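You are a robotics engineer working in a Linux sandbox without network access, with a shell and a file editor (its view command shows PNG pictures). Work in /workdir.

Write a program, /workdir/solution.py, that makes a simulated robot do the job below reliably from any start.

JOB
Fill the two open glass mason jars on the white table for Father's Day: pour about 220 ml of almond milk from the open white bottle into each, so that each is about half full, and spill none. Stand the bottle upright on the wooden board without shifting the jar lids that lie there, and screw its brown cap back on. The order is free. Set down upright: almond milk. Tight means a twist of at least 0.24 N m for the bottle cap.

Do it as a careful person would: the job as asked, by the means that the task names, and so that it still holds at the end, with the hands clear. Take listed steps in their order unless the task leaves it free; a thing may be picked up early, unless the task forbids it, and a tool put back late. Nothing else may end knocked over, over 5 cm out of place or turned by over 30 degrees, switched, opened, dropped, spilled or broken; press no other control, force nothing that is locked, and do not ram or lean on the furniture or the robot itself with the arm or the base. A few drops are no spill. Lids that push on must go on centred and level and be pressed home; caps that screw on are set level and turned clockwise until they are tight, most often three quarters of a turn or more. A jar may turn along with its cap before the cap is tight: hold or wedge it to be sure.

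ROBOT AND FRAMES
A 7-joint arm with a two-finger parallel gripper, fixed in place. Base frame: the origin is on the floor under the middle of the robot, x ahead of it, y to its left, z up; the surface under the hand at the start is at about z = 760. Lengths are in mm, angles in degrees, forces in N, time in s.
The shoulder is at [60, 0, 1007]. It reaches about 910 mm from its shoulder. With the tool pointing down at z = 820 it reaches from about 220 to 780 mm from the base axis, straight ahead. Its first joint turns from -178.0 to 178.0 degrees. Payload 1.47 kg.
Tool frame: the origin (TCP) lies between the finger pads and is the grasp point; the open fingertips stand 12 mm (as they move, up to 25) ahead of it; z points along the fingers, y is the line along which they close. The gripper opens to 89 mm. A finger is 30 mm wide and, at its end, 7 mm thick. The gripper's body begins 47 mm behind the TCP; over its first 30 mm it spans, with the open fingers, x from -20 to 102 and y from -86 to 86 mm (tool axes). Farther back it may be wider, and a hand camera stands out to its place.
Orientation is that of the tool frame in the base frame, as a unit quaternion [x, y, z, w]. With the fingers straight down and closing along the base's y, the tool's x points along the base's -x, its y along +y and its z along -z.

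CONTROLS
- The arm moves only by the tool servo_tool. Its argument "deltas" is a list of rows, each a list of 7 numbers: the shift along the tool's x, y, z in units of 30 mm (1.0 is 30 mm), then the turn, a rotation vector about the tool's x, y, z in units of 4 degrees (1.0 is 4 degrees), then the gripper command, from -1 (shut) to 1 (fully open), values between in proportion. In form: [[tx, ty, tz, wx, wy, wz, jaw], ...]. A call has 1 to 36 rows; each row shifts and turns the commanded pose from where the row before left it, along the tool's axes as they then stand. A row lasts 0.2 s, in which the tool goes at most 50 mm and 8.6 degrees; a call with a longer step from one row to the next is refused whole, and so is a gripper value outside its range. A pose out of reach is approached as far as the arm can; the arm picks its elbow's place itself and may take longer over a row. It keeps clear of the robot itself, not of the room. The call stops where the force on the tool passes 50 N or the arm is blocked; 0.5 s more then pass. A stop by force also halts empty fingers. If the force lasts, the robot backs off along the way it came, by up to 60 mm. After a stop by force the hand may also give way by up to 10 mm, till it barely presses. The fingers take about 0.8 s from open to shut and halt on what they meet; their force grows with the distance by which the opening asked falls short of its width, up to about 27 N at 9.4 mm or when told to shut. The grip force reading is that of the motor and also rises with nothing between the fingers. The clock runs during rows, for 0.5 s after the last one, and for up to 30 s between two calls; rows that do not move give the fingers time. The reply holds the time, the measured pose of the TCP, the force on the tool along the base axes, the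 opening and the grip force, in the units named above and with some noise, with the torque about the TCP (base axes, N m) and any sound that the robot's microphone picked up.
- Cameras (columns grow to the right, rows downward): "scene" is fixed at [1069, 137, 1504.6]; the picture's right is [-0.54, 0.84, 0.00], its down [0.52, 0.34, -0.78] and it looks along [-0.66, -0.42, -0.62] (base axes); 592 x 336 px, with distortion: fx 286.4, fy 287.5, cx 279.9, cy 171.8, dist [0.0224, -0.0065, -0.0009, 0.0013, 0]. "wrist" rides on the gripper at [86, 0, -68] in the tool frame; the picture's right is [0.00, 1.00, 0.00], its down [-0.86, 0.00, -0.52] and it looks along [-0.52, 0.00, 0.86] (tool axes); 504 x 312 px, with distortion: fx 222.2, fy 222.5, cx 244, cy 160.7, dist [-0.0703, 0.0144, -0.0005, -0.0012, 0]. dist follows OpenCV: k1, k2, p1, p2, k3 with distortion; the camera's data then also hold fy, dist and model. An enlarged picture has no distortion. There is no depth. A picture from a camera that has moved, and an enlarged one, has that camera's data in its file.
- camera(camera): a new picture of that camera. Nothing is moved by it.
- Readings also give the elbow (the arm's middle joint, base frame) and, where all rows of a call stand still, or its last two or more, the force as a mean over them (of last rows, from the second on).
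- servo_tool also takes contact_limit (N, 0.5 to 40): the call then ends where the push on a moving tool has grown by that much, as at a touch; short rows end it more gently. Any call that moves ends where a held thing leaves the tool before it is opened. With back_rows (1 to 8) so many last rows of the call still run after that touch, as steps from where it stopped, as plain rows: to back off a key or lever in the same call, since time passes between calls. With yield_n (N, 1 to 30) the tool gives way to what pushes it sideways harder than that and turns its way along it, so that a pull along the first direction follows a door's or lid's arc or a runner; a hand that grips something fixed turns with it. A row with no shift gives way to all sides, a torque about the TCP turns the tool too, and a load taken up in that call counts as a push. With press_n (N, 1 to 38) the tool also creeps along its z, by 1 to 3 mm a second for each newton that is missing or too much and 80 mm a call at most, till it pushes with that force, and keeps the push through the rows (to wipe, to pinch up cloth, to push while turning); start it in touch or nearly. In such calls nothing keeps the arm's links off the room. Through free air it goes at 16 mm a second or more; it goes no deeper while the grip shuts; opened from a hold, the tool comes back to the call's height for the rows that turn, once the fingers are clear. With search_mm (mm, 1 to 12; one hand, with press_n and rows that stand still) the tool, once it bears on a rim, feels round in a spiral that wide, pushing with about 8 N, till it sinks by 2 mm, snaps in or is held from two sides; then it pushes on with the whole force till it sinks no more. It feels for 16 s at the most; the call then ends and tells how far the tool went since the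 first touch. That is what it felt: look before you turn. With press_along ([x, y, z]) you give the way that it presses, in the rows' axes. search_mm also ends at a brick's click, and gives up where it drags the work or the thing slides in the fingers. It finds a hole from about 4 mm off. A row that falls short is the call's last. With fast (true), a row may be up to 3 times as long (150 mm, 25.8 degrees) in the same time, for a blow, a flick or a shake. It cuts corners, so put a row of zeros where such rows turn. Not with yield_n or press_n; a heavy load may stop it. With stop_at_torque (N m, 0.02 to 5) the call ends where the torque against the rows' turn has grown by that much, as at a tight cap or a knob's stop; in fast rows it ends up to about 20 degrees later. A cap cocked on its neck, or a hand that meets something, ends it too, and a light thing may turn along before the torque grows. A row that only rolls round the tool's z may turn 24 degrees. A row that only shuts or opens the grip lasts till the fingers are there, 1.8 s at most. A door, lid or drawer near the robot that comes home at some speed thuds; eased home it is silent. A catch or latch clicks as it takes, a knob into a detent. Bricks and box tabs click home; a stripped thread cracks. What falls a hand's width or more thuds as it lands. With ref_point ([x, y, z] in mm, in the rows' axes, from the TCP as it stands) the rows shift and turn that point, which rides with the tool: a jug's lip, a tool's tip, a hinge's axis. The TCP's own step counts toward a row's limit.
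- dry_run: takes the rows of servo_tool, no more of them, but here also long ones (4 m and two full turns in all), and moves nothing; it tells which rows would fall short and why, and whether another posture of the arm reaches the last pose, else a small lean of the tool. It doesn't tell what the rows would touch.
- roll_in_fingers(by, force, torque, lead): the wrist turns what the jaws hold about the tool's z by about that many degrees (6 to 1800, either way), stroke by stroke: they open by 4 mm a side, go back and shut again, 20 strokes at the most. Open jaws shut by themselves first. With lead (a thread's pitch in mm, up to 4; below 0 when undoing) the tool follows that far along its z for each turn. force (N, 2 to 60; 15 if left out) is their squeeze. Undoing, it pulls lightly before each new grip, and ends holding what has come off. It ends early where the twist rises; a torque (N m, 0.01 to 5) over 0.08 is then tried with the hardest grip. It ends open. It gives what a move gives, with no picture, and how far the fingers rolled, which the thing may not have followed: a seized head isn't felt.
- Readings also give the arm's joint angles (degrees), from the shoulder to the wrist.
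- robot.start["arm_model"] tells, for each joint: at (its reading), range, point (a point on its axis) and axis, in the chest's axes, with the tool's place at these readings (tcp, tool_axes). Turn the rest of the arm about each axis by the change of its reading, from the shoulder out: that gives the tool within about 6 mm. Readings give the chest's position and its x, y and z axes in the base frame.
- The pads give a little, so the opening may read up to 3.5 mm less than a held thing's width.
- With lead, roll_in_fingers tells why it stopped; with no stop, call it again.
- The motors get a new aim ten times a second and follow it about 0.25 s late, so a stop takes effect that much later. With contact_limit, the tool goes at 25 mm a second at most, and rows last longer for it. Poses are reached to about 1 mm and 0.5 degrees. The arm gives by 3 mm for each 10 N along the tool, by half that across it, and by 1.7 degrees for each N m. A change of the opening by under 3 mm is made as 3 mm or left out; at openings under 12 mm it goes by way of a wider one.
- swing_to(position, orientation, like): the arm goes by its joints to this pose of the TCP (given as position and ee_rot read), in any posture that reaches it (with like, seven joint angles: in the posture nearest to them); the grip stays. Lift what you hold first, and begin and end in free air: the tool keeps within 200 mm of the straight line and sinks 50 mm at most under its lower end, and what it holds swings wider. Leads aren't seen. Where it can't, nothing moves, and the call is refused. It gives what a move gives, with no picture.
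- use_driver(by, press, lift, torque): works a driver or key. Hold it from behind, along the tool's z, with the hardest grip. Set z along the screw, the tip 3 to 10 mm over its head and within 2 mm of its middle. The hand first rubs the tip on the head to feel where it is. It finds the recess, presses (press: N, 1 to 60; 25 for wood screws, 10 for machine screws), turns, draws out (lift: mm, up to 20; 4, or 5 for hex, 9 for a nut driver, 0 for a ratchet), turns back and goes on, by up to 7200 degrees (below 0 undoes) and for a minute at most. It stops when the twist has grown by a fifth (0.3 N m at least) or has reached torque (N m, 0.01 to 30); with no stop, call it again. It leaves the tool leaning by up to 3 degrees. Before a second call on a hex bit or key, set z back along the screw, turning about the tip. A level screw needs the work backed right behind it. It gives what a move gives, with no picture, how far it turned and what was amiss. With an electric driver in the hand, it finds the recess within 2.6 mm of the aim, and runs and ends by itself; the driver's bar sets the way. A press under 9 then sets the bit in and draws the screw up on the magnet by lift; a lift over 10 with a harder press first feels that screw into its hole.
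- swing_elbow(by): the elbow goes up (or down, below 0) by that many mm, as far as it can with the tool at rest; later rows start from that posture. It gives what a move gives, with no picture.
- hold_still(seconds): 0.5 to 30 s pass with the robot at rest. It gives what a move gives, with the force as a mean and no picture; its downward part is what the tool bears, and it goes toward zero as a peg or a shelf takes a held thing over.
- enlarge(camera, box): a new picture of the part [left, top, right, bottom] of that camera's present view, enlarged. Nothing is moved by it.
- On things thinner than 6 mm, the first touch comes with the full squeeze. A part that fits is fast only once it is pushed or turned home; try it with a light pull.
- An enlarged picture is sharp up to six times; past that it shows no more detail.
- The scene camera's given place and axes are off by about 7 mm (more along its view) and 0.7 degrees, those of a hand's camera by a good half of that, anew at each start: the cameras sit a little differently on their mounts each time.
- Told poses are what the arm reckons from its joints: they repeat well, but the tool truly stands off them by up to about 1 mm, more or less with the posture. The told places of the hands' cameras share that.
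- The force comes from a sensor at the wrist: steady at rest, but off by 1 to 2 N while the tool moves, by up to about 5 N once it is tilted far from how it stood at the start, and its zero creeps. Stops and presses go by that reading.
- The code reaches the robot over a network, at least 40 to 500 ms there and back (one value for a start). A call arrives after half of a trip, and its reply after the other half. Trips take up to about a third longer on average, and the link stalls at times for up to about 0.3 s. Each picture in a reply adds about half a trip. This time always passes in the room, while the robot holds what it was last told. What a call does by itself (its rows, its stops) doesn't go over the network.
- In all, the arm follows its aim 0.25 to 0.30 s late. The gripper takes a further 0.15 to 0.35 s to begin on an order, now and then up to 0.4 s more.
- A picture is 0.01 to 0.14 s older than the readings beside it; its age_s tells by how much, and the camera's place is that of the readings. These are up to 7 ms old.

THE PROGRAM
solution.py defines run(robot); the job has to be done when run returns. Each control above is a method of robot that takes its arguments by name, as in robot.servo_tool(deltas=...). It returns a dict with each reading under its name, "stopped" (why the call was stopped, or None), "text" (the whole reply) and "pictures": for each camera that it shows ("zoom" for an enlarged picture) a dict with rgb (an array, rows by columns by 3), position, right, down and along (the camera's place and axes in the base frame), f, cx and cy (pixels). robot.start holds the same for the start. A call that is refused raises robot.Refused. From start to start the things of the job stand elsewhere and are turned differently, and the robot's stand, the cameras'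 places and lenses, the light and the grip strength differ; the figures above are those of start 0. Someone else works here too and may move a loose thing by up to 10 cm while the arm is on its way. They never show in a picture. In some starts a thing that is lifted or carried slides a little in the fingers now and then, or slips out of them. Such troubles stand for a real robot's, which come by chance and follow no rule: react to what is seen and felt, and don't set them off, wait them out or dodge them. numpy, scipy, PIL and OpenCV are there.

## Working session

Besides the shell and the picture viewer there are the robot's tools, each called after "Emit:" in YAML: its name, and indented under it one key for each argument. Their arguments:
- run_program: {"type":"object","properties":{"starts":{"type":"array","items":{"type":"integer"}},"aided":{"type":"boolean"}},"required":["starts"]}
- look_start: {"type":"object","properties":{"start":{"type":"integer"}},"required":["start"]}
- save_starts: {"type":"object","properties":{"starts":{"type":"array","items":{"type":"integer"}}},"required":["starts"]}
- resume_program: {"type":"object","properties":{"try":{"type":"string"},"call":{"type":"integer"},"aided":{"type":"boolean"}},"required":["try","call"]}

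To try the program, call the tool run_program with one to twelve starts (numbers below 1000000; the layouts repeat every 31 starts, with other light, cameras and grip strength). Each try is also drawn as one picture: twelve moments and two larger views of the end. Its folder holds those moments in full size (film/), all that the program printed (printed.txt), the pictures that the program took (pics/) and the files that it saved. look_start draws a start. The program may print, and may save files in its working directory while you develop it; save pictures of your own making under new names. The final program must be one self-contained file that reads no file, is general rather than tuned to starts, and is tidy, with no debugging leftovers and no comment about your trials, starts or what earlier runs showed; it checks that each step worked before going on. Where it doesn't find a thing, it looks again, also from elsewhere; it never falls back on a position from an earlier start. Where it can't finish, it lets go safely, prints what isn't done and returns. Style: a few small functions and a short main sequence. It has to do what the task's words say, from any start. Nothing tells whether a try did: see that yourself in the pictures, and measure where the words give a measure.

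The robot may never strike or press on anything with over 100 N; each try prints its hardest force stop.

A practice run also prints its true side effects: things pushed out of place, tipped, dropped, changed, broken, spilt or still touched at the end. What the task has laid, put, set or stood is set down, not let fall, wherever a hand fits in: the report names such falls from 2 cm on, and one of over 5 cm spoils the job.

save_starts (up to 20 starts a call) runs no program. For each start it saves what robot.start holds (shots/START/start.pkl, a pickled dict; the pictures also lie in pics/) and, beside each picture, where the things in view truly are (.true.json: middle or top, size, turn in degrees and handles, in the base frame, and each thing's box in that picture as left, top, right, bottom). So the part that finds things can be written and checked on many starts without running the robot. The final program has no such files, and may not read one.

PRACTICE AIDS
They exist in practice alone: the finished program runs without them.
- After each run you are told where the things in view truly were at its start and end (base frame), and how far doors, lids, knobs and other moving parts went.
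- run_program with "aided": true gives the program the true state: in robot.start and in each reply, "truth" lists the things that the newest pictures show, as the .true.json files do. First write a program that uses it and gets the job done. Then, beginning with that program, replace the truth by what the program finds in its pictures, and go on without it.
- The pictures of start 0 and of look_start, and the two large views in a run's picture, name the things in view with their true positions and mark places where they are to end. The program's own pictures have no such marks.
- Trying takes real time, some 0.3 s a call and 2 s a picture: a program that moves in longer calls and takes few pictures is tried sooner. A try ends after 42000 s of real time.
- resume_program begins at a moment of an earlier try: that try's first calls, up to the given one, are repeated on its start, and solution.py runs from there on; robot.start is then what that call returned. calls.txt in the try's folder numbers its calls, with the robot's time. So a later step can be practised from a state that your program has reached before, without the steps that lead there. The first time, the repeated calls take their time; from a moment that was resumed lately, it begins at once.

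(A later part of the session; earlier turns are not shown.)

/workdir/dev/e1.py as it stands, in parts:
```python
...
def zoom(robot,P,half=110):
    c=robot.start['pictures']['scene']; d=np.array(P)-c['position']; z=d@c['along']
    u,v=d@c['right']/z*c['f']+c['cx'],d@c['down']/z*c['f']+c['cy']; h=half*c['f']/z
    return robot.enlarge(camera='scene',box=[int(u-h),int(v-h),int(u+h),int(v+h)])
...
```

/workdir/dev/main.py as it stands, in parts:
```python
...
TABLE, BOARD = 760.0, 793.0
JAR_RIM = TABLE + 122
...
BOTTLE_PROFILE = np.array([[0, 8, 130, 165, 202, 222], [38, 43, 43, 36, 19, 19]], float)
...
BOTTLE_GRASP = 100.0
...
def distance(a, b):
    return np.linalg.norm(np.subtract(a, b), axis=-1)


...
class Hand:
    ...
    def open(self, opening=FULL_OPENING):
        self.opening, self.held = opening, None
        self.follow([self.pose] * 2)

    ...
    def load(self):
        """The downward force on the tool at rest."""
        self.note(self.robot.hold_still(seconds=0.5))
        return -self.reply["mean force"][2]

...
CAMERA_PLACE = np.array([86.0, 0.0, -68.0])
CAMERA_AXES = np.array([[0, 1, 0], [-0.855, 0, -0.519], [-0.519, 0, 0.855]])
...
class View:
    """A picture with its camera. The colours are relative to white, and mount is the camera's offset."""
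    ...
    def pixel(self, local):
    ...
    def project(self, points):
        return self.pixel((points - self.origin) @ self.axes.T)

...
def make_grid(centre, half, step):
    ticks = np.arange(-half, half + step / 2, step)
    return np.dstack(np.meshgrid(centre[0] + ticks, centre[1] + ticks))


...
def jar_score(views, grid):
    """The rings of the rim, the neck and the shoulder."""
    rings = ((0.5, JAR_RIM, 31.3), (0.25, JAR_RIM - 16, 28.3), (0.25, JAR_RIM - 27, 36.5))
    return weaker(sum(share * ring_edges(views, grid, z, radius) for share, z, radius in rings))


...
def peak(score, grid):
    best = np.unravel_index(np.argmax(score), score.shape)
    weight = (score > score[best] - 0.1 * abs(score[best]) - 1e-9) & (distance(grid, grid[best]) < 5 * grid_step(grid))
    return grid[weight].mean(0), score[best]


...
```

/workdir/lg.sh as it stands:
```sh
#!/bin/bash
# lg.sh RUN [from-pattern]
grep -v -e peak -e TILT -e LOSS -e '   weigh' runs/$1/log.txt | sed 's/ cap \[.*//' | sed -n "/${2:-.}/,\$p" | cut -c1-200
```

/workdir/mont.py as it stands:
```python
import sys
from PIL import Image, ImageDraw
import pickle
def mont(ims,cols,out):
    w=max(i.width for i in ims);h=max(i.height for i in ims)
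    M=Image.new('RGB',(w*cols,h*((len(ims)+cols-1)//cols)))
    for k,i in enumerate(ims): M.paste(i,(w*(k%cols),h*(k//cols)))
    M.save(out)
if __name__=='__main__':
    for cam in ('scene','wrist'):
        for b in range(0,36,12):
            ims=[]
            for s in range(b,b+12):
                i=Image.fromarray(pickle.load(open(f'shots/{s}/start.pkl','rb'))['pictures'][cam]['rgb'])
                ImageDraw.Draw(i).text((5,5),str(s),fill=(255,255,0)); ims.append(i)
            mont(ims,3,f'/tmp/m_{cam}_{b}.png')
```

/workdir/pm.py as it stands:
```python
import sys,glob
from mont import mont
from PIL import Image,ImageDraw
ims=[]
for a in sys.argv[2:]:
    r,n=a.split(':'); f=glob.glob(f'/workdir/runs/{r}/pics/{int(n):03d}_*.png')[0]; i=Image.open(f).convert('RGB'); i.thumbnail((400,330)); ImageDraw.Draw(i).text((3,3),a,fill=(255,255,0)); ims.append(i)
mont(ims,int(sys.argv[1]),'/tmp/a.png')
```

Emit:
run_program:
  starts: [0,1,4,5,10,24]
  aided: true

```text
start 0: the program ran to its end; ended at 464 s after 346 calls; force stops 0; side effects: none; picture: runs/023_start0/film.png
truly, at the start (base frame, mm): original almond milk bottle middle [154.0, -590.0, 871.0], turned 49.0 degrees; mason jar middle [334.0, -551.0, 821.0], turned -38.0 degrees; mason jar middle [483.0, -440.0, 821.0], turned -173.0 degrees; backing board top [728.0, -177.0, 793.0], turned -135.0 degrees; bottle cap middle [85.0, -438.0, 768.0], turned -135.0 degrees
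truly, at the end (base frame, mm): original almond milk bottle middle [291.0, -400.0, 871.0], turned -16.0 degrees; mason jar middle [334.0, -551.0, 821.0], turned -38.0 degrees; mason jar middle [483.0, -440.0, 821.0], turned -173.0 degrees; backing board top [728.0, -177.0, 793.0], turned -135.0 degrees; bottle cap middle [291.0, -400.0, 977.0], turned 31.0 degrees
truly, parts that move: drill chuck turns from 0 (shut) to 360 (open) degrees: -0 at the start, -0 to -0 on the way, -0 at the end; clippers handle turns from 0 (shut) to 20 (open) degrees: 20 at the start, 20 to 20 on the way, 20 at the end; drill speed switch slides from 0 (shut) to 9 (open) mm: 0 at the start, 0 to 0 on the way, 0 at the end; kitchen scale tare button slides from 0 (shut) to 2 (open) mm: -0 at the start, -0 to -0 on the way, -0 at the end; drill direction switch slides from -4 (shut) to 4 (open) mm: 4 at the start, 4 to 4 on the way, 4 at the end; drill trigger slides from 0 (shut) to 7 (open) mm: -0 at the start, -0 to -0 on the way, -0 at the end
Stopped because it found no way there; nothing moved. Not done: standing the bottle on the board.

start 1: the program ran to its end; ended at 472 s after 350 calls; force stops 0; side effects: none; picture: runs/023_start1/film.png
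truly, at the start (base frame, mm): original almond milk bottle middle [448.0, -292.0, 871.0], turned -50.0 degrees; mason jar middle [448.0, -158.0, 821.0], turned -100.0 degrees; mason jar middle [454.0, 8.0, 821.0], turned 7.0 degrees; backing board top [590.0, 390.0, 793.0], turned -90.0 degrees
truly, at the end (base frame, mm): original almond milk bottle middle [328.0, 374.0, 871.0], turned -20.0 degrees; mason jar middle [448.0, -158.0, 821.0], turned -100.0 degrees; mason jar middle [454.0, 8.0, 821.0], turned 7.0 degrees; backing board top [590.0, 390.0, 793.0], turned -90.0 degrees; bottle cap middle [328.0, 374.0, 977.0], turned -9.0 degrees; screw band middle [550.0, 275.0, 801.0], turned -29.0 degrees; drilled jar lid middle [550.0, 275.0, 796.0], turned -29.0 degrees
truly, parts that move: drill chuck turns from 0 (shut) to 360 (open) degrees: -0 at the start, -0 to -0 on the way, -0 at the end; drill speed switch slides from 0 (shut) to 9 (open) mm: 0 at the start, 0 to 0 on the way, 0 at the end; clippers handle turns from 0 (shut) to 20 (open) degrees: 20 at the start, 20 to 20 on the way, 20 at the end; kitchen scale tare button slides from 0 (shut) to 2 (open) mm: -0 at the start, -0 to -0 on the way, -0 at the end
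Stopped because it found no way there; nothing moved. Not done: standing the bottle on the board.

start 4: the program ran to its end; ended at 496 s after 346 calls; force stops 0; side effects: none; picture: runs/023_start4/film.png
truly, at the start (base frame, mm): original almond milk bottle middle [493.0, -108.0, 871.0], turned 8.0 degrees; mason jar middle [589.0, 24.0, 821.0], turned 124.0 degrees; mason jar middle [448.0, 41.0, 821.0], turned 91.0 degrees; backing board top [590.0, 440.0, 793.0], turned -90.0 degrees
truly, at the end (base frame, mm): original almond milk bottle middle [328.0, 375.0, 871.0], turned 17.0 degrees; mason jar middle [589.0, 24.0, 821.0], turned 124.0 degrees; mason jar middle [448.0, 41.0, 821.0], turned 91.0 degrees; backing board top [590.0, 440.0, 793.0], turned -90.0 degrees; bottle cap middle [328.0, 375.0, 977.0], turned 148.0 degrees; screw band middle [550.0, 325.0, 801.0], turned -29.0 degrees; drilled jar lid middle [550.0, 325.0, 796.0], turned -29.0 degrees
truly, parts that move: drill chuck turns from 0 (shut) to 360 (open) degrees: -0 at the start, -0 to -0 on the way, -0 at the end; drill speed switch slides from 0 (shut) to 9 (open) mm: 0 at the start, 0 to 0 on the way, 0 at the end; clippers handle turns from 0 (shut) to 20 (open) degrees: 20 at the start, 20 to 20 on the way, 20 at the end; kitchen scale tare button slides from 0 (shut) to 2 (open) mm: -0 at the start, -0 to -0 on the way, -0 at the end
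Stopped because it found no way there; nothing moved. Not done: standing the bottle on the board.

start 5: the program ran to its end; ended at 69 s after 51 calls; force stops 0; side effects: none; picture: runs/023_start5/film.png
truly, at the start (base frame, mm): original almond milk bottle middle [487.0, -303.0, 871.0], turned 83.0 degrees; mason jar middle [576.0, -64.0, 821.0], turned -11.0 degrees; mason jar middle [494.0, -186.0, 821.0], turned 151.0 degrees; backing board top [590.0, 390.0, 793.0], turned -90.0 degrees
truly, at the end (base frame, mm): original almond milk bottle middle [487.0, -303.0, 871.0], turned 83.0 degrees; mason jar middle [576.0, -64.0, 821.0], turned -11.0 degrees; mason jar middle [494.0, -186.0, 821.0], turned 151.0 degrees; backing board top [590.0, 390.0, 793.0], turned -90.0 degrees; bottle cap middle [320.0, -250.0, 768.0], turned -90.0 degrees
truly, parts that move: drill chuck turns from 0 (shut) to 360 (open) degrees: -0 at the start, -0 to -0 on the way, -0 at the end; drill speed switch slides from 0 (shut) to 9 (open) mm: 0 at the start, 0 to 0 on the way, 0 at the end; drill trigger slides from 0 (shut) to 7 (open) mm: -0 at the start, -0 to -0 on the way, -0 at the end; clippers handle turns from 0 (shut) to 20 (open) degrees: 20 at the start, 20 to 20 on the way, 20 at the end; kitchen scale tare button slides from 0 (shut) to 2 (open) mm: -0 at the start, -0 to -0 on the way, -0 at the end
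Stopped because it found no way there; nothing moved. Not done: filling the first jar, filling the second jar, setting the bottle down, putting the cap on, screwing the cap tight, standing the bottle on the board.

start 10: the program ran to its end; ended at 579 s after 311 calls; force stops 0; side effects: none; picture: runs/023_start10/film.png
truly, at the start (base frame, mm): original almond milk bottle middle [92.0, -778.0, 871.0], turned 124.0 degrees; mason jar middle [345.0, -560.0, 821.0], turned 152.0 degrees; mason jar middle [489.0, -455.0, 821.0], turned -167.0 degrees; backing board top [728.0, -177.0, 793.0], turned -135.0 degrees
truly, at the end (base frame, mm): original almond milk bottle middle [720.0, -168.0, 904.0], turned 125.0 degrees; mason jar middle [345.0, -560.0, 821.0], turned 152.0 degrees; mason jar middle [489.0, -455.0, 821.0], turned -167.0 degrees; bottle cap middle [720.0, -168.0, 1010.0], turned 46.0 degrees; screw band middle [619.0, -230.0, 801.0], turned -74.0 degrees; drilled jar lid middle [619.0, -230.0, 796.0], turned -74.0 degrees; pine backing board middle [694.0, -213.0, 776.0], turned -135.0 degrees; screw band middle [627.0, -368.0, 801.0], turned -60.0 degrees; pilot-holed jar lid middle [627.0, -368.0, 796.0], turned -60.0 degrees; drill chuck middle [705.0, -430.0, 796.0], turned to -0.0 degrees (shut 0.0, open 360.0); chalk marker middle [858.0, 35.0, 768.0], turned -131.0 degrees; cordless drill middle [794.0, -504.0, 794.0], turned 108.0 degrees; battery pack middle [887.0, -479.0, 794.0], turned 108.0 degrees
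truly, parts that move: drill chuck turns from 0 (shut) to 360 (open) degrees: -0 at the start, -0 to -0 on the way, -0 at the end; clippers handle turns from 0 (shut) to 20 (open) degrees: 20 at the start, 20 to 20 on the way, 20 at the end; drill speed switch slides from 0 (shut) to 9 (open) mm: 0 at the start, 0 to 0 on the way, 0 at the end; kitchen scale tare button slides from 0 (shut) to 2 (open) mm: -0 at the start, -0 to -0 on the way, -0 at the end; drill direction switch slides from -4 (shut) to 4 (open) mm: 4 at the start, 4 to 4 on the way, 4 at the end; drill trigger slides from 0 (shut) to 7 (open) mm: -0 at the start, -0 to -0 on the way, -0 at the end

start 24: the program ran to its end; ended at 486 s after 308 calls; force stops 0; side effects: none; picture: runs/023_start24/film.png
truly, at the start (base frame, mm): original almond milk bottle middle [115.0, -776.0, 871.0], turned 31.0 degrees; mason jar middle [429.0, -559.0, 821.0], turned -110.0 degrees; mason jar middle [301.0, -597.0, 821.0], turned 47.0 degrees; backing board top [728.0, -247.0, 793.0], turned -135.0 degrees; bottle cap middle [85.0, -509.0, 768.0], turned -135.0 degrees
truly, at the end (base frame, mm): original almond milk bottle middle [722.0, -233.0, 904.0], turned 32.0 degrees; mason jar middle [429.0, -559.0, 821.0], turned -110.0 degrees; mason jar middle [301.0, -597.0, 821.0], turned 47.0 degrees; bottle cap middle [722.0, -233.0, 1010.0], turned 39.0 degrees; screw band middle [619.0, -301.0, 801.0], turned -74.0 degrees; drilled jar lid middle [619.0, -301.0, 796.0], turned -74.0 degrees; pine backing board middle [694.0, -283.0, 776.0], turned -135.0 degrees; screw band middle [627.0, -439.0, 801.0], turned -60.0 degrees; pilot-holed jar lid middle [627.0,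 -439.0, 796.0], turned -60.0 degrees; drill chuck middle [705.0, -501.0, 796.0], turned to -0.0 degrees (shut 0.0, open 360.0); chalk marker middle [858.0, -35.0, 768.0], turned -131.0 degrees; marker cap middle [896.0, -69.0, 768.0], turned -131.0 degrees; cordless drill middle [794.0, -575.0, 794.0], turned 108.0 degrees; battery pack middle [887.0, -550.0, 794.0], turned 108.0 degrees
truly, parts that move: drill chuck turns from 0 (shut) to 360 (open) degrees: -0 at the start, -0 to -0 on the way, -0 at the end; clippers handle turns from 0 (shut) to 20 (open) degrees: 20 at the start, 20 to 20 on the way, 20 at the end; kitchen scale tare button slides from 0 (shut) to 2 (open) mm: -0 at the start, -0 to -0 on the way, -0 at the end; drill speed switch slides from 0 (shut) to 9 (open) mm: 0 at the start, 0 to 0 on the way, 0 at the end; drill trigger slides from 0 (shut) to 7 (open) mm: -0 at the start, -0 to -0 on the way, -0 at the end
```

```bash
cd /workdir; grep '^==' runs/023_start10/log.txt | cut -c1-60; for s in 0 1 4 24; do echo START $s; ./lg.sh 023_start$s '== set_bottle' | grep -v -e look -e File -e '~~' -e '\^\^' -e 'press ' | sed 's/| jar[^|]*| jar[^|]*//; s/real.*cpu [0-9]* //; s/: the force on.*//' | cut -c1-150 | head -40; echo; done; grep -A14 Traceback runs/023_start5/log.txt | grep -v -e '~~' -e '\^\^'
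```

```text
== look_round None 84.7 real 69 cpu 8 [  87.2 -569.5 1088.8]
== take_bottle None 137.7 real 121 cpu 8 [  91.5 -776.8 1023
== face_jar  166.4 real 162 cpu 8 [ 321.9 -391.1 1025.7] w 7
== fill_jar None 229.2 real 1303 cpu 9 [ 321.  -391.8 1025.7
== face_jar  254.2 real 1342 cpu 10 [ 203.  -452.9 1024.8] w
== fill_jar None 316.9 real 2184 cpu 10 [ 203.2 -453.6 1025.
== set_bottle None 338.8 real 2214 cpu 12 [ 239.9 -412.7 104
== take_cap None 377.5 real 2258 cpu 12 [  85.4 -434.4 1074.
== measure_bottle None 389.7 real 2282 cpu 13 [ 290.5 -425.9
== seat_cap None 414.6 real 2322 cpu 13 [ 291.5 -398.6  992.
== run_cap_down None 441.4 real 2371 cpu 13 [ 291.9 -399.7  
== measure_bottle None 458.5 real 2392 cpu 13 [ 295.4 -424. 
== tighten_cap True 490.0 real 2431 cpu 13 [ 294.4 -402.1 10
== take_bottle None 550.4 real 2497 cpu 14 [ 293.3 -400.3 10
== set_bottle None 574.8 real 2526 cpu 14 [ 677.7 -192.3 104
START 0
== set_bottle None 249.6 [ 239.5 -406.4 1045. ] w 88.5 bottle [ 286.7 -400.2]
   T tle 292 -400 871 y52 t0 | cap 85 -438 768 y-135 t0
== take_cap None 279.4 [  84.8 -438.  1075.2] w 44.4 bottle [ 286.7 -400.2]
   T tle 292 -400 871 y52 t0 | cap 85 -438 1058 y-135 t0
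   inhand [ 0.3 -0.1 17.2] 0 0.3
== measure_bottle None 288.1 [ 290.6 -425.  1075.5] w 44.4 bottle [ 292. -401.]
   T tle 292 -400 871 y52 t0 | cap 291 -424 1061 y-3 t1
   inhand [ 1.   0.5 14.5] 1 0.2
   stop 294.9 [293.0, -406.0, 1004.6] [-0.4, 0.1, 0.2] [0.02, -0.05, -0.01] 44.4 row 20
   stop 306.2 [292.1, -400.3, 994.1] [-0.1, 0.5, 0.0] [-0.02, -0.01, -0.01] 44.4 row 6
== seat_cap None 307.7 [ 292.1 -400.3  994.2] w 62.4 bottle [ 292. -401.]
   T tle 292 -398 871 y52 t0 | cap 292 -398 980 y-2 t0
   roll (315,) {'spin': 50, 'press_n': 14, 'stop_at_torque': 0.34} 326.3 [ 291.9 -402.1  992.2] [-2.0, 0.5, 13.9] [-0.01, -0.05, 0.07] 44.4
== run_cap_down None 329.2 [ 292.  -401.7  992.5] w 62.4 bottle [ 292. -401.]
   T tle 290 -400 871 y-15 t0 | cap 290 -400 977 y43 t0
== measure_bottle None 341.8 [ 296.3 -426.1 1074.9] w 88.8 bottle [ 290.  -400.4]
   T tle 290 -400 871 y-15 t0 | cap 290 -400 977 y43 t0
   stop 349.5 [290.4, -400.0, 1010.9] [-0.1, 0.1, 0.3] [0.03, -0.01, -0.01] 25.5 row 14
   stop 363.1 [291.1, -401.7, 1010.8] [-0.7, 0.7, 1.9] [0.06, -0.01, 0.0] 21.9 row 6: the torque grew by the amount as []
   roll (40,) {'spin': 12, 'press_n': 38, 'stop_at_torque': 0.34} 363.1 [ 291.1 -401.7 1010.8] [-0.7, 0.7, 1.9] [0.06, -0.01, 0.0] 21.9
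== tighten_cap True 366.8 [ 290.7 -401.  1039.8] w 26.1 bottle [ 290.  -400.4]
   T tle 291 -400 871 y-16 t0 | cap 291 -400 977 y31 t0
   board spot [ 729.2 -167.7]
Traceback (most recent call last):
Refused: it found no way there; nothing moved

END tle 291 -400 871 y-16 t0 | cap 291 -400 977 y31 t0

START 1
== set_bottle None 257.4 [ 370.3  358.3 1045.6] w 88.8 bottle [326.7 374.8]
   T tle 328 374 871 y47 t0 
== take_cap None 287.7 [ 321.6 -253.3 1075. ] w 44.8 bottle [326.7 374.8]
   T tle 328 374 871 y47 t0 | cap 321 -253 1058 y-90 t1
   inhand [ 0.6  0.3 17. ] 1 0.2
== measure_bottle None 300.2 [ 347.9  388.  1075.9] w 44.4 bottle [329.1 374.9]
   T tle 328 374 871 y47 t0 | cap 348 389 1062 y-44 t1
   inhand [-0.6  0.8 13.9] 1 0.0
   stop 307.0 [333.3, 378.6, 1003.9] [-0.7, 0.1, 0.8] [-0.05, -0.1, 0.02] 44.4 row 20
   stop 318.9 [328.5, 374.6, 993.5] [-0.9, 0.2, 0.2] [-0.04, -0.07, 0.01] 44.4 row 6
== seat_cap None 320.5 [329.4 374.8 993.6] w 62.4 bottle [329.1 374.9]
   T tle 327 373 871 y47 t0 | cap 327 373 980 y-44 t0
   roll (315,) {'spin': 50, 'press_n': 14, 'stop_at_torque': 0.34} 339.3 [328.3 375.  991.8] [-0.5, 1.1, 12.4] [-0.1, -0.01, 0.12] 44.4
== run_cap_down None 342.1 [328.3 375.  991.9] w 62.4 bottle [329.1 374.9]
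   T tle 328 373 871 y-20 t0 | cap 328 373 977 y2 t0
== measure_bottle None 354.9 [ 350.4  388.8 1075. ] w 88.8 bottle [328.  373.6]
   T tle 328 373 871 y-20 t0 | cap 328 373 977 y2 t0
   stop 362.9 [328.3, 374.1, 1010.3] [-0.6, 0.1, 0.3] [-0.07, -0.08, 0.01] 26.0 row 16
   stop 376.3 [328.3, 375.0, 1010.5] [-1.0, 0.2, 1.6] [-0.1, -0.01, 0.02] 23.2 row 6: the torque grew by the amount as []
   roll (40,) {'spin': 12, 'press_n': 38, 'stop_at_torque': 0.34} 376.3 [ 328.3  375.  1010.5] [-1.0, 0.2, 1.6] [-0.1, -0.01, 0.02] 23.2
== tighten_cap True 379.9 [ 328.6  375.5 1039.2] w 26.0 bottle [328.  373.6]
   T tle 328 374 871 y-20 t0 | cap 328 374 977 y-9 t0
   board spot [581.7 389.8]
Traceback (most recent call last):
Refused: it found no way there; nothing moved

END tle 328 374 871 y-20 t0 | cap 328 374 977 y-9 t0

START 4
== set_bottle None 267.2 [ 370.7  358.2 1044.1] w 88.9 bottle [326.7 374.8]
   T tle 328 375 871 y84 t0 
== take_cap None 300.3 [ 318.4 -197.8 1075.2] w 44.9 bottle [326.7 374.8]
   T tle 328 375 871 y84 t0 | cap 319 -198 1058 y-88 t0
   inhand [ 0.5  0.5 17.2] 0 0.4
== measure_bottle None 313.7 [ 346.7  390.  1075.2] w 44.1 bottle [328.1 374.9]
   T tle 328 375 871 y84 t0 | cap 347 389 1070 y113 t0
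   inhand [ 0.4 -1.   5.2] 0 0.5
   stop 322.3 [330.2, 378.7, 995.6] [-0.1, -0.6, 0.3] [0.09, -0.01, -0.02] 44.1 row 27
   stop 333.8 [327.5, 374.8, 984.9] [-0.7, -0.9, 0.5] [0.12, -0.04, -0.01] 44.1 row 5
== seat_cap None 335.4 [327.5 374.8 984.9] w 62.0 bottle [328.1 374.9]
   T tle 328 375 871 y84 t0 | cap 328 375 980 y113 t0
   roll (315,) {'spin': 50, 'press_n': 14, 'stop_at_torque': 0.34} 355.2 [328.4 374.7 992.2] [0.3, -0.2, 13.6] [0.04, 0.1, 0.08] 44.5
== run_cap_down None 358.1 [328.3 374.3 992.3] w 62.4 bottle [328.1 374.9]
   T tle 329 374 871 y17 t0 | cap 329 374 977 y158 t0
== measure_bottle None 371.7 [ 349.   388.9 1075.1] w 88.9 bottle [328.  373.9]
   T tle 329 374 871 y17 t0 | cap 329 374 977 y158 t0
   stop 380.5 [327.9, 374.8, 1009.8] [0.5, -0.4, 0.4] [0.07, 0.05, -0.02] 26.5 row 16
   stop 393.3 [329.7, 374.6, 1009.9] [-0.9, -1.1, 2.8] [0.05, 0.02, 0.0] 21.8 row 6: the torque grew by the amount as []
   roll (40,) {'spin': 12, 'press_n': 38, 'stop_at_torque': 0.34} 393.3 [ 329.7  374.6 1009.9] [-0.9, -1.1, 2.8] [0.05, 0.02, 0.0] 21.8
== tighten_cap True 397.1 [ 328.6  374.7 1037.6] w 26.1 bottle [328.  373.9]
   T tle 328 375 871 y17 t0 | cap 328 375 977 y148 t0
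   board spot [586.7 444.8]
Traceback (most recent call last):
Refused: it found no way there; nothing moved

END tle 328 375 871 y17 t0 | cap 328 375 977 y148 t0

START 24
== set_bottle None 282.6 [ 240.9 -411.2 1045.2] w 88.8 bottle [ 286.7 -400.2]
   T tle 287 -399 871 y91 t0 | cap 85 -509 768 y-135 t0
== take_cap None 314.3 [  84.5 -505.3 1074.9] w 44.4 bottle [ 286.7 -400.2]
   T tle 287 -399 871 y91 t0 | cap 85 -505 1060 y-134 t0
   inhand [ 0.3 -0.5 14.9] 0 0.3
== measure_bottle None 324.7 [ 290.7 -425.5 1074.8] w 44.4 bottle [ 286.9 -399.6]
   T tle 287 -399 871 y91 t0 | cap 291 -425 1050 y-2 t0
   inhand [ 0.4  0.5 24.8] 0 0.3
   stop 331.0 [288.5, -404.5, 1015.6] [-0.2, 0.4, 0.5] [-0.05, -0.01, -0.01] 44.4 row 12
   stop 343.1 [286.4, -399.4, 1004.8] [-0.1, 0.6, 1.0] [0.0, 0.07, -0.02] 44.4 row 6
== seat_cap None 344.6 [ 286.4 -399.4 1004.8] w 61.6 bottle [ 286.9 -399.6]
   T tle 287 -399 871 y90 t0 | cap 287 -399 980 y-2 t0
   roll (315,) {'spin': 50, 'press_n': 14, 'stop_at_torque': 0.34} 365.4 [ 286.7 -400.   992. ] [-1.6, 2.7, 14.2] [-0.05, 0.16, 0.02] 44.4
== run_cap_down None 368.8 [ 286.7 -399.7  992.1] w 62.4 bottle [ 286.9 -399.6]
   T tle 286 -399 871 y23 t0 | cap 286 -399 977 y43 t0
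== measure_bottle None 383.1 [ 291.  -424.4 1076.2] w 88.8 bottle [ 285.5 -398.2]
   T tle 286 -399 871 y23 t0 | cap 286 -399 977 y43 t0
   stop 392.0 [285.8, -398.4, 1009.9] [-0.2, 0.2, 0.7] [0.01, -0.03, -0.01] 25.6 row 14
   stop 407.1 [286.6, -399.8, 1009.9] [-0.5, 0.6, 2.6] [0.06, -0.01, 0.02] 21.6 row 7: the torque grew by the amount as []
   roll (40,) {'spin': 12, 'press_n': 38, 'stop_at_torque': 0.34} 407.1 [ 286.6 -399.8 1009.9] [-0.5, 0.6, 2.6] [0.06, -0.01, 0.02] 21.6
== tighten_cap True 410.8 [ 285.9 -399.8 1038.9] w 25.6 bottle [ 285.5 -398.2]
   T tle 288 -400 871 y22 t0 | cap 288 -400 977 y29 t0
   board spot [ 719.1 -235.2]
== take_bottle None 461.7 [ 284.4 -399.9 1024.6] w 80.4 bottle [ 287.4 -398.3]
   T tle 289 -398 1034 y22 t0 | cap 288 -399 1140 y29 t0
   inhand [ 9.4 -0.   5. ] 0 0.4
   stop 476.9 [718.4, -235.4, 894.3] [-0.1, -0.4, -0.1] [0.06, -0.04, -0.1] 80.8 row 28
== set_bottle None 483.9 [ 681.  -259.1 1045.3] w 88.8 bottle [ 719.1 -235.2]
   T tle 722 -233 904 y32 t0 | cap 722 -233 1010 y39 t0
END tle 722 -233 904 y32 t0 | cap 722 -233 1010 y39 t0

Traceback (most recent call last):
  File "solution.py", line 1030, in persist
    try: return _persist(s)
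  File "solution.py", line 954, in persist
    return step()
  File "solution.py", line 963, in <lambda>
    "filling the first jar": lambda: job.fill_jar(0),
  File "solution.py", line 992, in g
    out=f(self,*a,**k); after(self,out,*a,**k); return out
  File "solution.py", line 761, in fill_jar
    self.take_bottle(OPEN_BOTTLE)
  File "solution.py", line 992, in g
```

```bash
cd /workdir && for s in 0 1 4 10 24; do echo -n "$s: "; grep inhand runs/023_start$s/log.txt | sed 's/.*\[//; s/\].*//' | awk '{printf "(%s %s) ",$1,$3}'; echo;  grep -e weigh -e FLOW runs/023_start$s/log.txt | tr '\n' ';' | sed 's/   */ /g; s/weigh [0-9.]* //g; s/rate.[0-9. power]*//g'; echo; done; for s in 1 4 24 10; do sed -n '/board spot/,/Traceback\|== take/p' runs/023_start$s/log.txt | cut -c1-140; done; ls runs/023_start1/pics/*.png | tail -8;  ls runs/023_start4/pics/*.png | tail -8; ls runs/023_start24/pics/*.png | tail -12
```

```text
0: (10.2 2.5) (9.7 2.5) (10. 2.1) (9. 2.2) (2. 4.6) (0.3 17.2) (1. 14.5) 
 -0.208; 6.388; 6.475; FLOW v0 589 -> 589 scale 0.949 poured 219 misfit 6.0; 4.266; 4.414; FLOW v0 370 -> 371 scale 0.950 poured 219 misfit 3.0; 2.214; 0.38; 0.373; 0.32;
1: (9.9 1.9) (9.2 1.9) (9.4 2.2) (9. 1.6) (9.1 -0.1) (0.6 17.) (-0.6 13.9) 
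 0.122; 6.752; 6.788; FLOW v0 592 -> 596 scale 0.943 poured 220 misfit 0.9; 4.444; 4.34; FLOW v0 370 -> 366 scale 0.942 poured 218 misfit 2.1; 2.035; 0.275; 0.23; 0.22; 0.095;
4: (10.7 2.2) (10.4 2.8) (10.7 1.4) (10.5 1.6) (11.2 1.8) (0.5 17.2) (0.4 5.2) 
 0.482; 7.095; 7.064; FLOW v0 590 -> 599 scale 0.938 poured 216 misfit 4.5; 4.932; 4.881; FLOW v0 386 -> 384 scale 0.950 poured 214 misfit 3.9; 2.73; 0.515; 0.538; 0.56; 0.478;
10: (11.1 2.7) (9.7 2.7) (9.8 2.5) (9.6 2.5) (-6.1 4.1) (-0.5 16.9) (-0.2 12.5) (11.8 1.8) 
 3.693; 10.232; 9.221; FLOW v0 583 -> 582 scale 0.939 poured 214 misfit 1.7; 6.961; 7.598; FLOW v0 364 -> 367 scale 0.939 poured 215 misfit 1.2; 5.499; 2.867; 5.05;
24: (11.6 3.3) (10.8 2.9) (10.4 2.8) (10.7 3.6) (5.3 3.3) (0.3 14.9) (0.4 24.8) (9.4 5.) 
 1.267; 7.85; 7.594; FLOW v0 587 -> 592 scale 0.952 poured 215 misfit 2.6; 5.24; 5.261; FLOW v0 369 -> 357 scale 0.943 poured 219 misfit 3.6; 2.732; 0.305; 2.5;
   board spot [581.7 389.8]
   weigh 401.2 0.275
     peak 0.5 [334.9 370.2] 0.01
   look bottle 986.0 [328.  373.6] -> None from [ 370.8  356.2 1040.7]
     peak 0.5 [327.8 372.3] 0.54
   look bottle 986.0 [328.  373.6] -> [327.8 372.3] from [ 304.7  340.8 1089.6]
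   weigh 422.9 0.23
     peak 0.5 [335.  370.4] 0.02
   look bottle 986.0 [327.8 372.3] -> None from [ 371.8  355.  1040.4]
     peak 0.5 [328.1 372.5] 0.56
   look bottle 986.0 [327.8 372.3] -> [328.1 372.5] from [ 304.6  339.1 1089.4]
   weigh 444.7 0.22
     peak 0.5 [327.5 374.4] 0.02
   look bottle 986.0 [328.1 372.5] -> None from [ 371.1  355.6 1041.1]
     peak 0.5 [327.8 372.3] 0.53
   look bottle 986.0 [328.1 372.5] -> [327.8 372.3] from [ 303.4  340.1 1089.7]
   weigh 466.5 0.095
     peak 0.5 [334.8 370.4] 0.01
   look bottle 986.0 [327.8 372.3] -> None from [ 371.4  355.2 1041.5]
Traceback (most recent call last):
Traceback (most recent call last):
== take_bottle None 461.7 real 2336 cpu 14 [ 284.4 -399.9 1024.6] w 80.4 bottle [ 287.4 -398.3] cap [  85.1 -505.6] jars [ 299.7 -592.1  425
   board spot [ 718.9 -167.4]
   weigh 520.3 2.867
     peak 0.5 [ 296.  -400.1] 0.56
   look bottle 986.0 [ 292.8 -400.3] -> [ 296.  -400.1] from [ 248.  -412.3 1040.1]
     peak 0.5 [ 295.4 -399.9] 0.33
   look bottle 986.0 [ 296.  -400.1] -> [ 295.4 -399.9] from [ 294.8 -400.6  971.2]
   weigh 550.4 5.05
== take_bottle None 550.4 real 2497 cpu 14 [ 293.3 -400.3 1025.2] w 79.2 bottle [ 295.4 -399.9] cap [  84.7 -434.9] jars [ 485.  -451.7  342
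runs/023_start1/pics/363_wrist.png
runs/023_start1/pics/364_zoom.png
runs/023_start1/pics/376_wrist.png
runs/023_start1/pics/377_zoom.png
runs/023_start1/pics/383_scene.png
runs/023_start1/pics/384_scene.png
runs/023_start1/pics/385_zoom.png
runs/023_start1/pics/386_zoom.png
runs/023_start4/pics/361_wrist.png
runs/023_start4/pics/362_zoom.png
runs/023_start4/pics/374_wrist.png
runs/023_start4/pics/375_zoom.png
runs/023_start4/pics/381_scene.png
runs/023_start4/pics/382_scene.png
runs/023_start4/pics/383_zoom.png
runs/023_start4/pics/384_zoom.png
runs/023_start24/pics/300_scene.png
runs/023_start24/pics/304_wrist.png
runs/023_start24/pics/318_wrist.png
runs/023_start24/pics/319_zoom.png
runs/023_start24/pics/321_wrist.png
runs/023_start24/pics/322_zoom.png
runs/023_start24/pics/335_scene.png
runs/023_start24/pics/342_scene.png
runs/023_start24/pics/343_scene.png
runs/023_start24/pics/344_scene.png
runs/023_start24/pics/345_zoom.png
runs/023_start24/pics/346_zoom.png
```

```bash
cd /workdir && python3 pm.py 4 023_start1:377 023_start4:375 023_start24:319 023_start24:322 023_start1:385 023_start1:386 023_start24:345 023_start24:346
```

```text
(no output)
```

View /tmp/a.png

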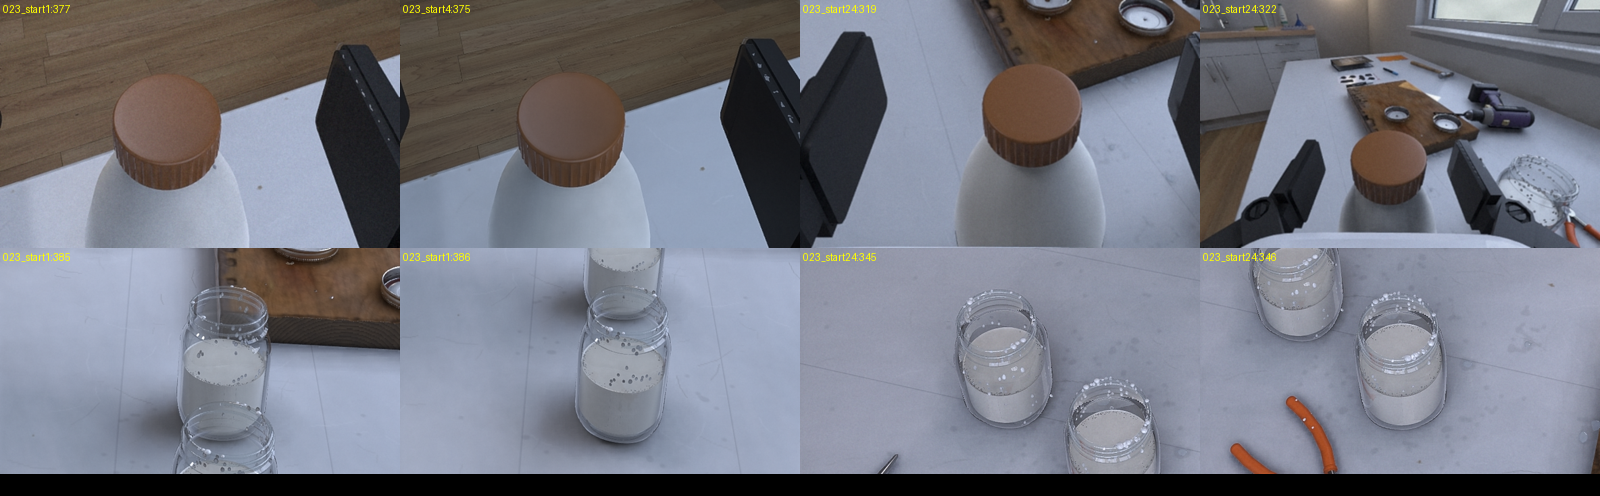

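```bash
cd /workdir && cat runs/023_start24/pics/346_zoom.json | head -c 600; echo; cat > dev/level.py <<'EOF'
"""level.py RUN... : milk level from the last two zoom pictures"""
import sys,glob,json,numpy as np,cv2,re
sys.path.insert(0,'/workdir/dev'); sys.path.insert(0,'/workdir')
from main import *
from PIL import Image,ImageDraw
from mont import mont
def pic(f):
    d=json.load(open(f[:-4]+'.json')); d={k:(np.array(v) if isinstance(v,list) else v) for k,v in d.items()}; d['rgb']=np.array(Image.open(f).convert('RGB')); return d
if __name__=='__main__':
  ims=[]
  for r in sys.argv[1:]:
    log=open(f'/workdir/runs/{r}/log.txt').read()
    jars=np.array(re.findall(r'jars \[([^\]]*)\]',log)[-1].split(),float).reshape(2,2)
    for f,jar in zip(sorted(glob.glob(f'/workdir/runs/{r}/pics/*zoom.png'))[-2:],jars):
        p=pic(f); v=View(p,220.); g=make_grid(jar,90,0.5)
        c,sc=peak(np.where(distance(g,jar)<45,jar_score([v],g),-1),g)
        im=Image.fromarray(p['rgb']); k=900/im.width; im=im.resize((900,int(im.height*k)),Image.BICUBIC); d=ImageDraw.Draw(im)
        a=np.radians(np.arange(0,360,12)); 
        def ring(z,R,col):
            u,w=v.project(np.c_[c[0]+R*np.cos(a),c[1]+R*np.sin(a),0*a+z])
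            for x,y in zip((u+.5)*k,(w+.5)*k): d.ellipse([x-1,y-1,x+1,y+1],fill=col)
        ring(JAR_RIM,31.3,(0,160,0)); ring(TABLE+60,35.3,(255,0,0)); ring(TABLE+4,35.3,(0,0,255))
        u,w=v.project(np.array([*c,822.])); im=im.crop((int(u*k-200),int(w*k-300),int(u*k+200),int(w*k+300))); ImageDraw.Draw(im).text((3,3),r,fill=(0,0,0)); ims.append(im)
  mont(ims,4,'/tmp/a.png')
EOF
python3 dev/level.py 023_start24 023_start10 023_start0 023_start1
```

```text
{"position": [886.7, -771.3, 1724.2], "right": [0.5169, 0.856, 0.0], "down": [0.6595, -0.3983, -0.6375], "along": [-0.5457, 0.3296, -0.7704], "f": 1755.1, "cx": 385.4, "cy": -142.6, "age_s": 0.018}
```

View /tmp/a.png

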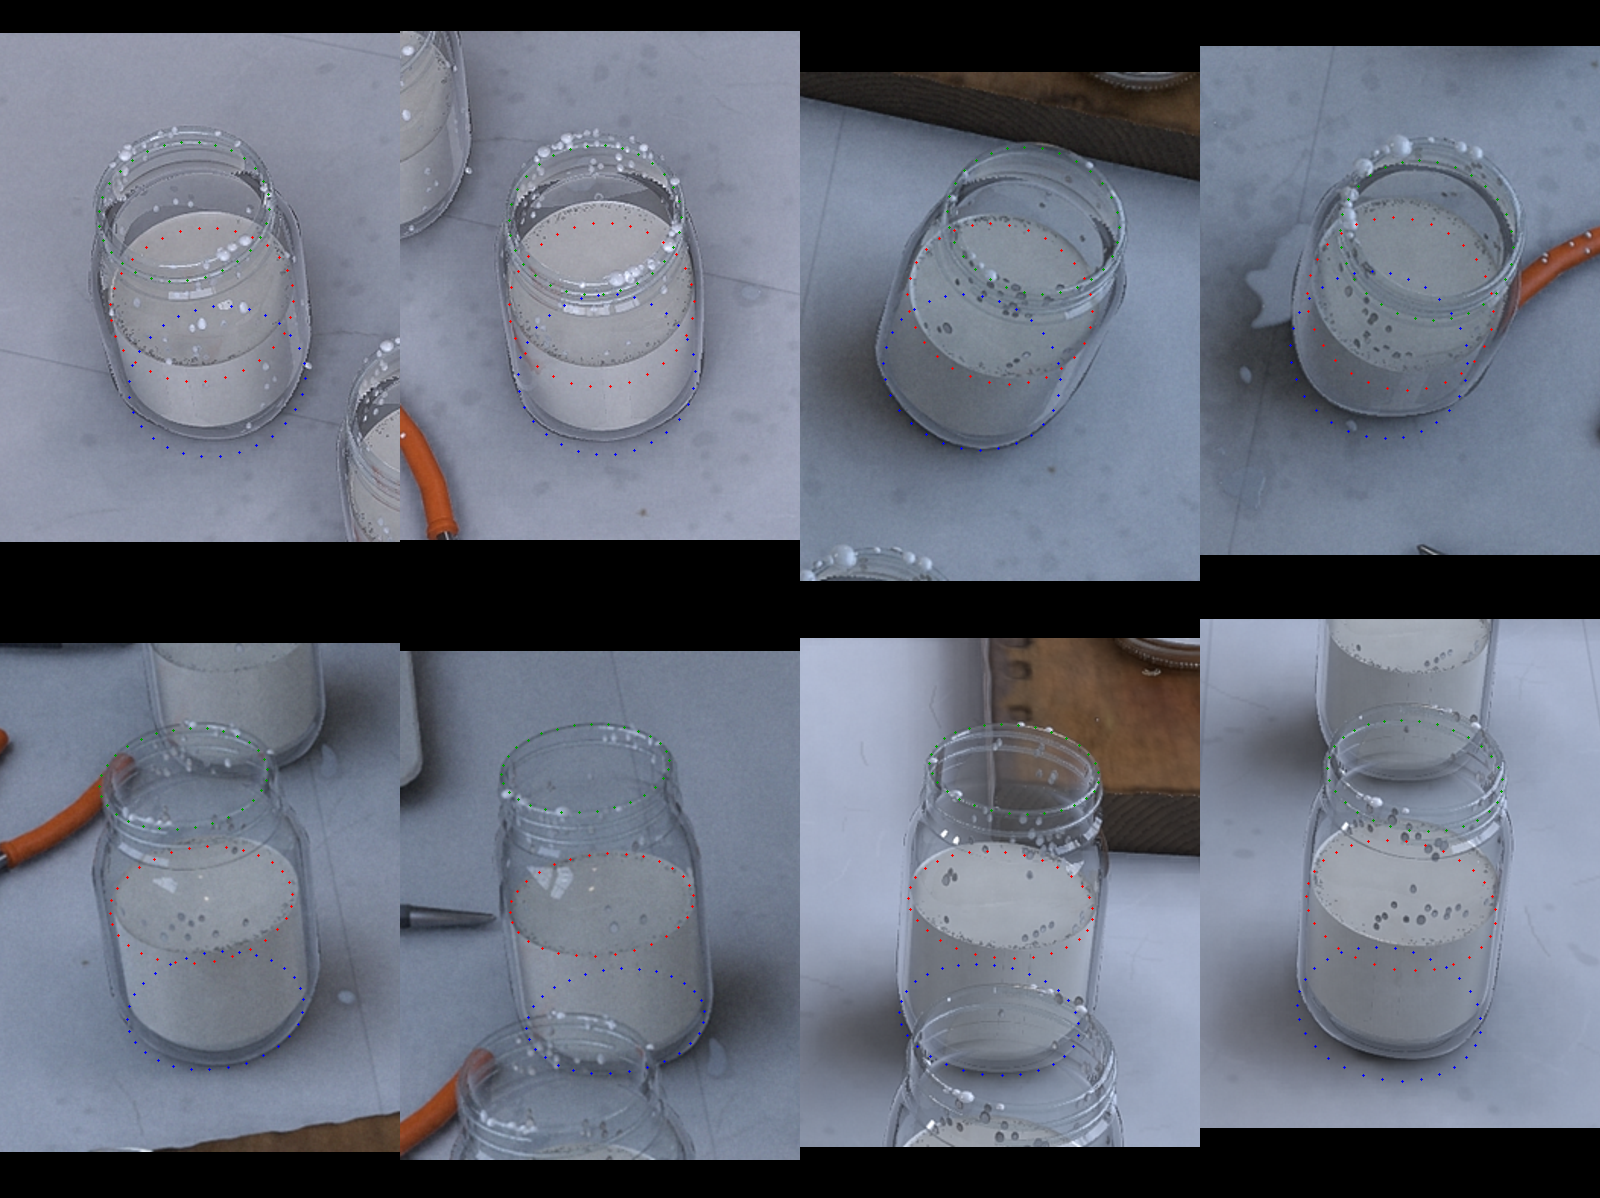

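```bash
cd /workdir && cat > dev/h1.py <<'EOF'
import sys,glob,re
sys.path.insert(0,'/workdir/dev')
from level import *
def held_pics(r):
    out=[]
    for f in sorted(glob.glob(f'/workdir/runs/{r}/pics/*wrist.png')):
        d=json.load(open(f[:-4]+'.json'))
        if d['right'][2]<-0.5: out.append(f)
    return out
def mount(r): return np.array(re.findall(r'mount \[([^\]]*)\]',open(f'/workdir/runs/{r}/log.txt').read())[0].split(),float)
def outline(prof,h,along,ahead):
    R=np.interp(h,*prof); dR=np.interp(h+.5,*prof)-np.interp(h-.5,*prof)
    x=h-BOTTLE_GRASP+along; c=np.clip((R-dR*(x-CAMERA_PLACE[0]))/(ahead-CAMERA_PLACE[2]),-1,1); s=np.sqrt(1-c*c)
    return np.array([np.stack(np.broadcast_arrays(x,side*R*s,ahead-R*c),-1) for side in (1,-1)])
if __name__=='__main__':
  ims=[]
  for r in ['023_start0','023_start1','023_start4','023_start10','023_start24','021_start2']:
    f=held_pics(r)[0]; p=pic(f); v=View(p,220.); m=mount(r)
    im=Image.fromarray(p['rgb']).resize((1008,624),Image.BICUBIC); d=ImageDraw.Draw(im)
    h=np.arange(60,215,5.)+2.5; u,w=v.pixel((outline(BOTTLE_PROFILE,h,0,2.3)-CAMERA_PLACE)@CAMERA_AXES.T-m)
    for x,y,hh in zip((u.ravel()+.5)*2,(w.ravel()+.5)*2,np.r_[h,h]):
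        d.ellipse([x-1.5,y-1.5,x+1.5,y+1.5],fill=(255,0,0)); 
        if x<500: d.text((x+8,y-5),str(hh),fill=(0,0,255))
    ims.append(im.crop((180,0,800,624)))
  mont(ims,3,'/tmp/a.png')
EOF
python3 dev/h1.py; cat prof.py | head -30
```

```text
import json,numpy as np,cv2
def load(p):
    c=json.load(open(p+'.json')); c={k:(np.array(v) if isinstance(v,list) else v) for k,v in c.items()}
    c['rgb']=cv2.imread(p+'.png')[...,::-1].copy(); return c
def proj(c,P):
    d=P-c['position']; z=d@c['along']; return np.stack([d@c['right']/z*c['f']+c['cx'],d@c['down']/z*c['f']+c['cy']],-1)
def rect(c,xy,H,W=70,s=3):
    a=np.array(xy)-c['position'][:2]; a/=np.linalg.norm(a); n=np.array([a[1],-a[0],0])
    u,v=np.meshgrid(np.arange(-W,W,1/s),np.arange(H,-40,-1/s))
    P=np.array([*xy,760.])+u[...,None]*n+v[...,None]*np.array([0,0,1.])
    q=proj(c,P).astype(np.float32)
    im=cv2.remap(c['rgb'],q[...,0],q[...,1],cv2.INTER_CUBIC)
    im=np.clip((im.astype(float)-40)*1.7,0,255).astype(np.uint8)
    for z in range(0,H,20):
        y=int((H-z)*s); cv2.line(im,(0,y),(25,y),(255,255,0),1); cv2.putText(im,str(z),(0,y-2),0,.4,(255,255,0))
    for x in range(-60,61,10): cv2.line(im,((x+W)*s,0),((x+W)*s,12),(255,255,0),1)
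    return im
if __name__=='__main__':
    a=rect(load('runs/003_start0/pics/001_zoom'),[154,-590],250)
    b=rect(load('runs/003_start0/pics/002_zoom'),[483,-440],250)
    c=rect(load('runs/003_start0/pics/002_zoom'),[334,-551],250)
    cv2.imwrite('/tmp/a.png',np.hstack([a,b,c])[...,::-1])
```

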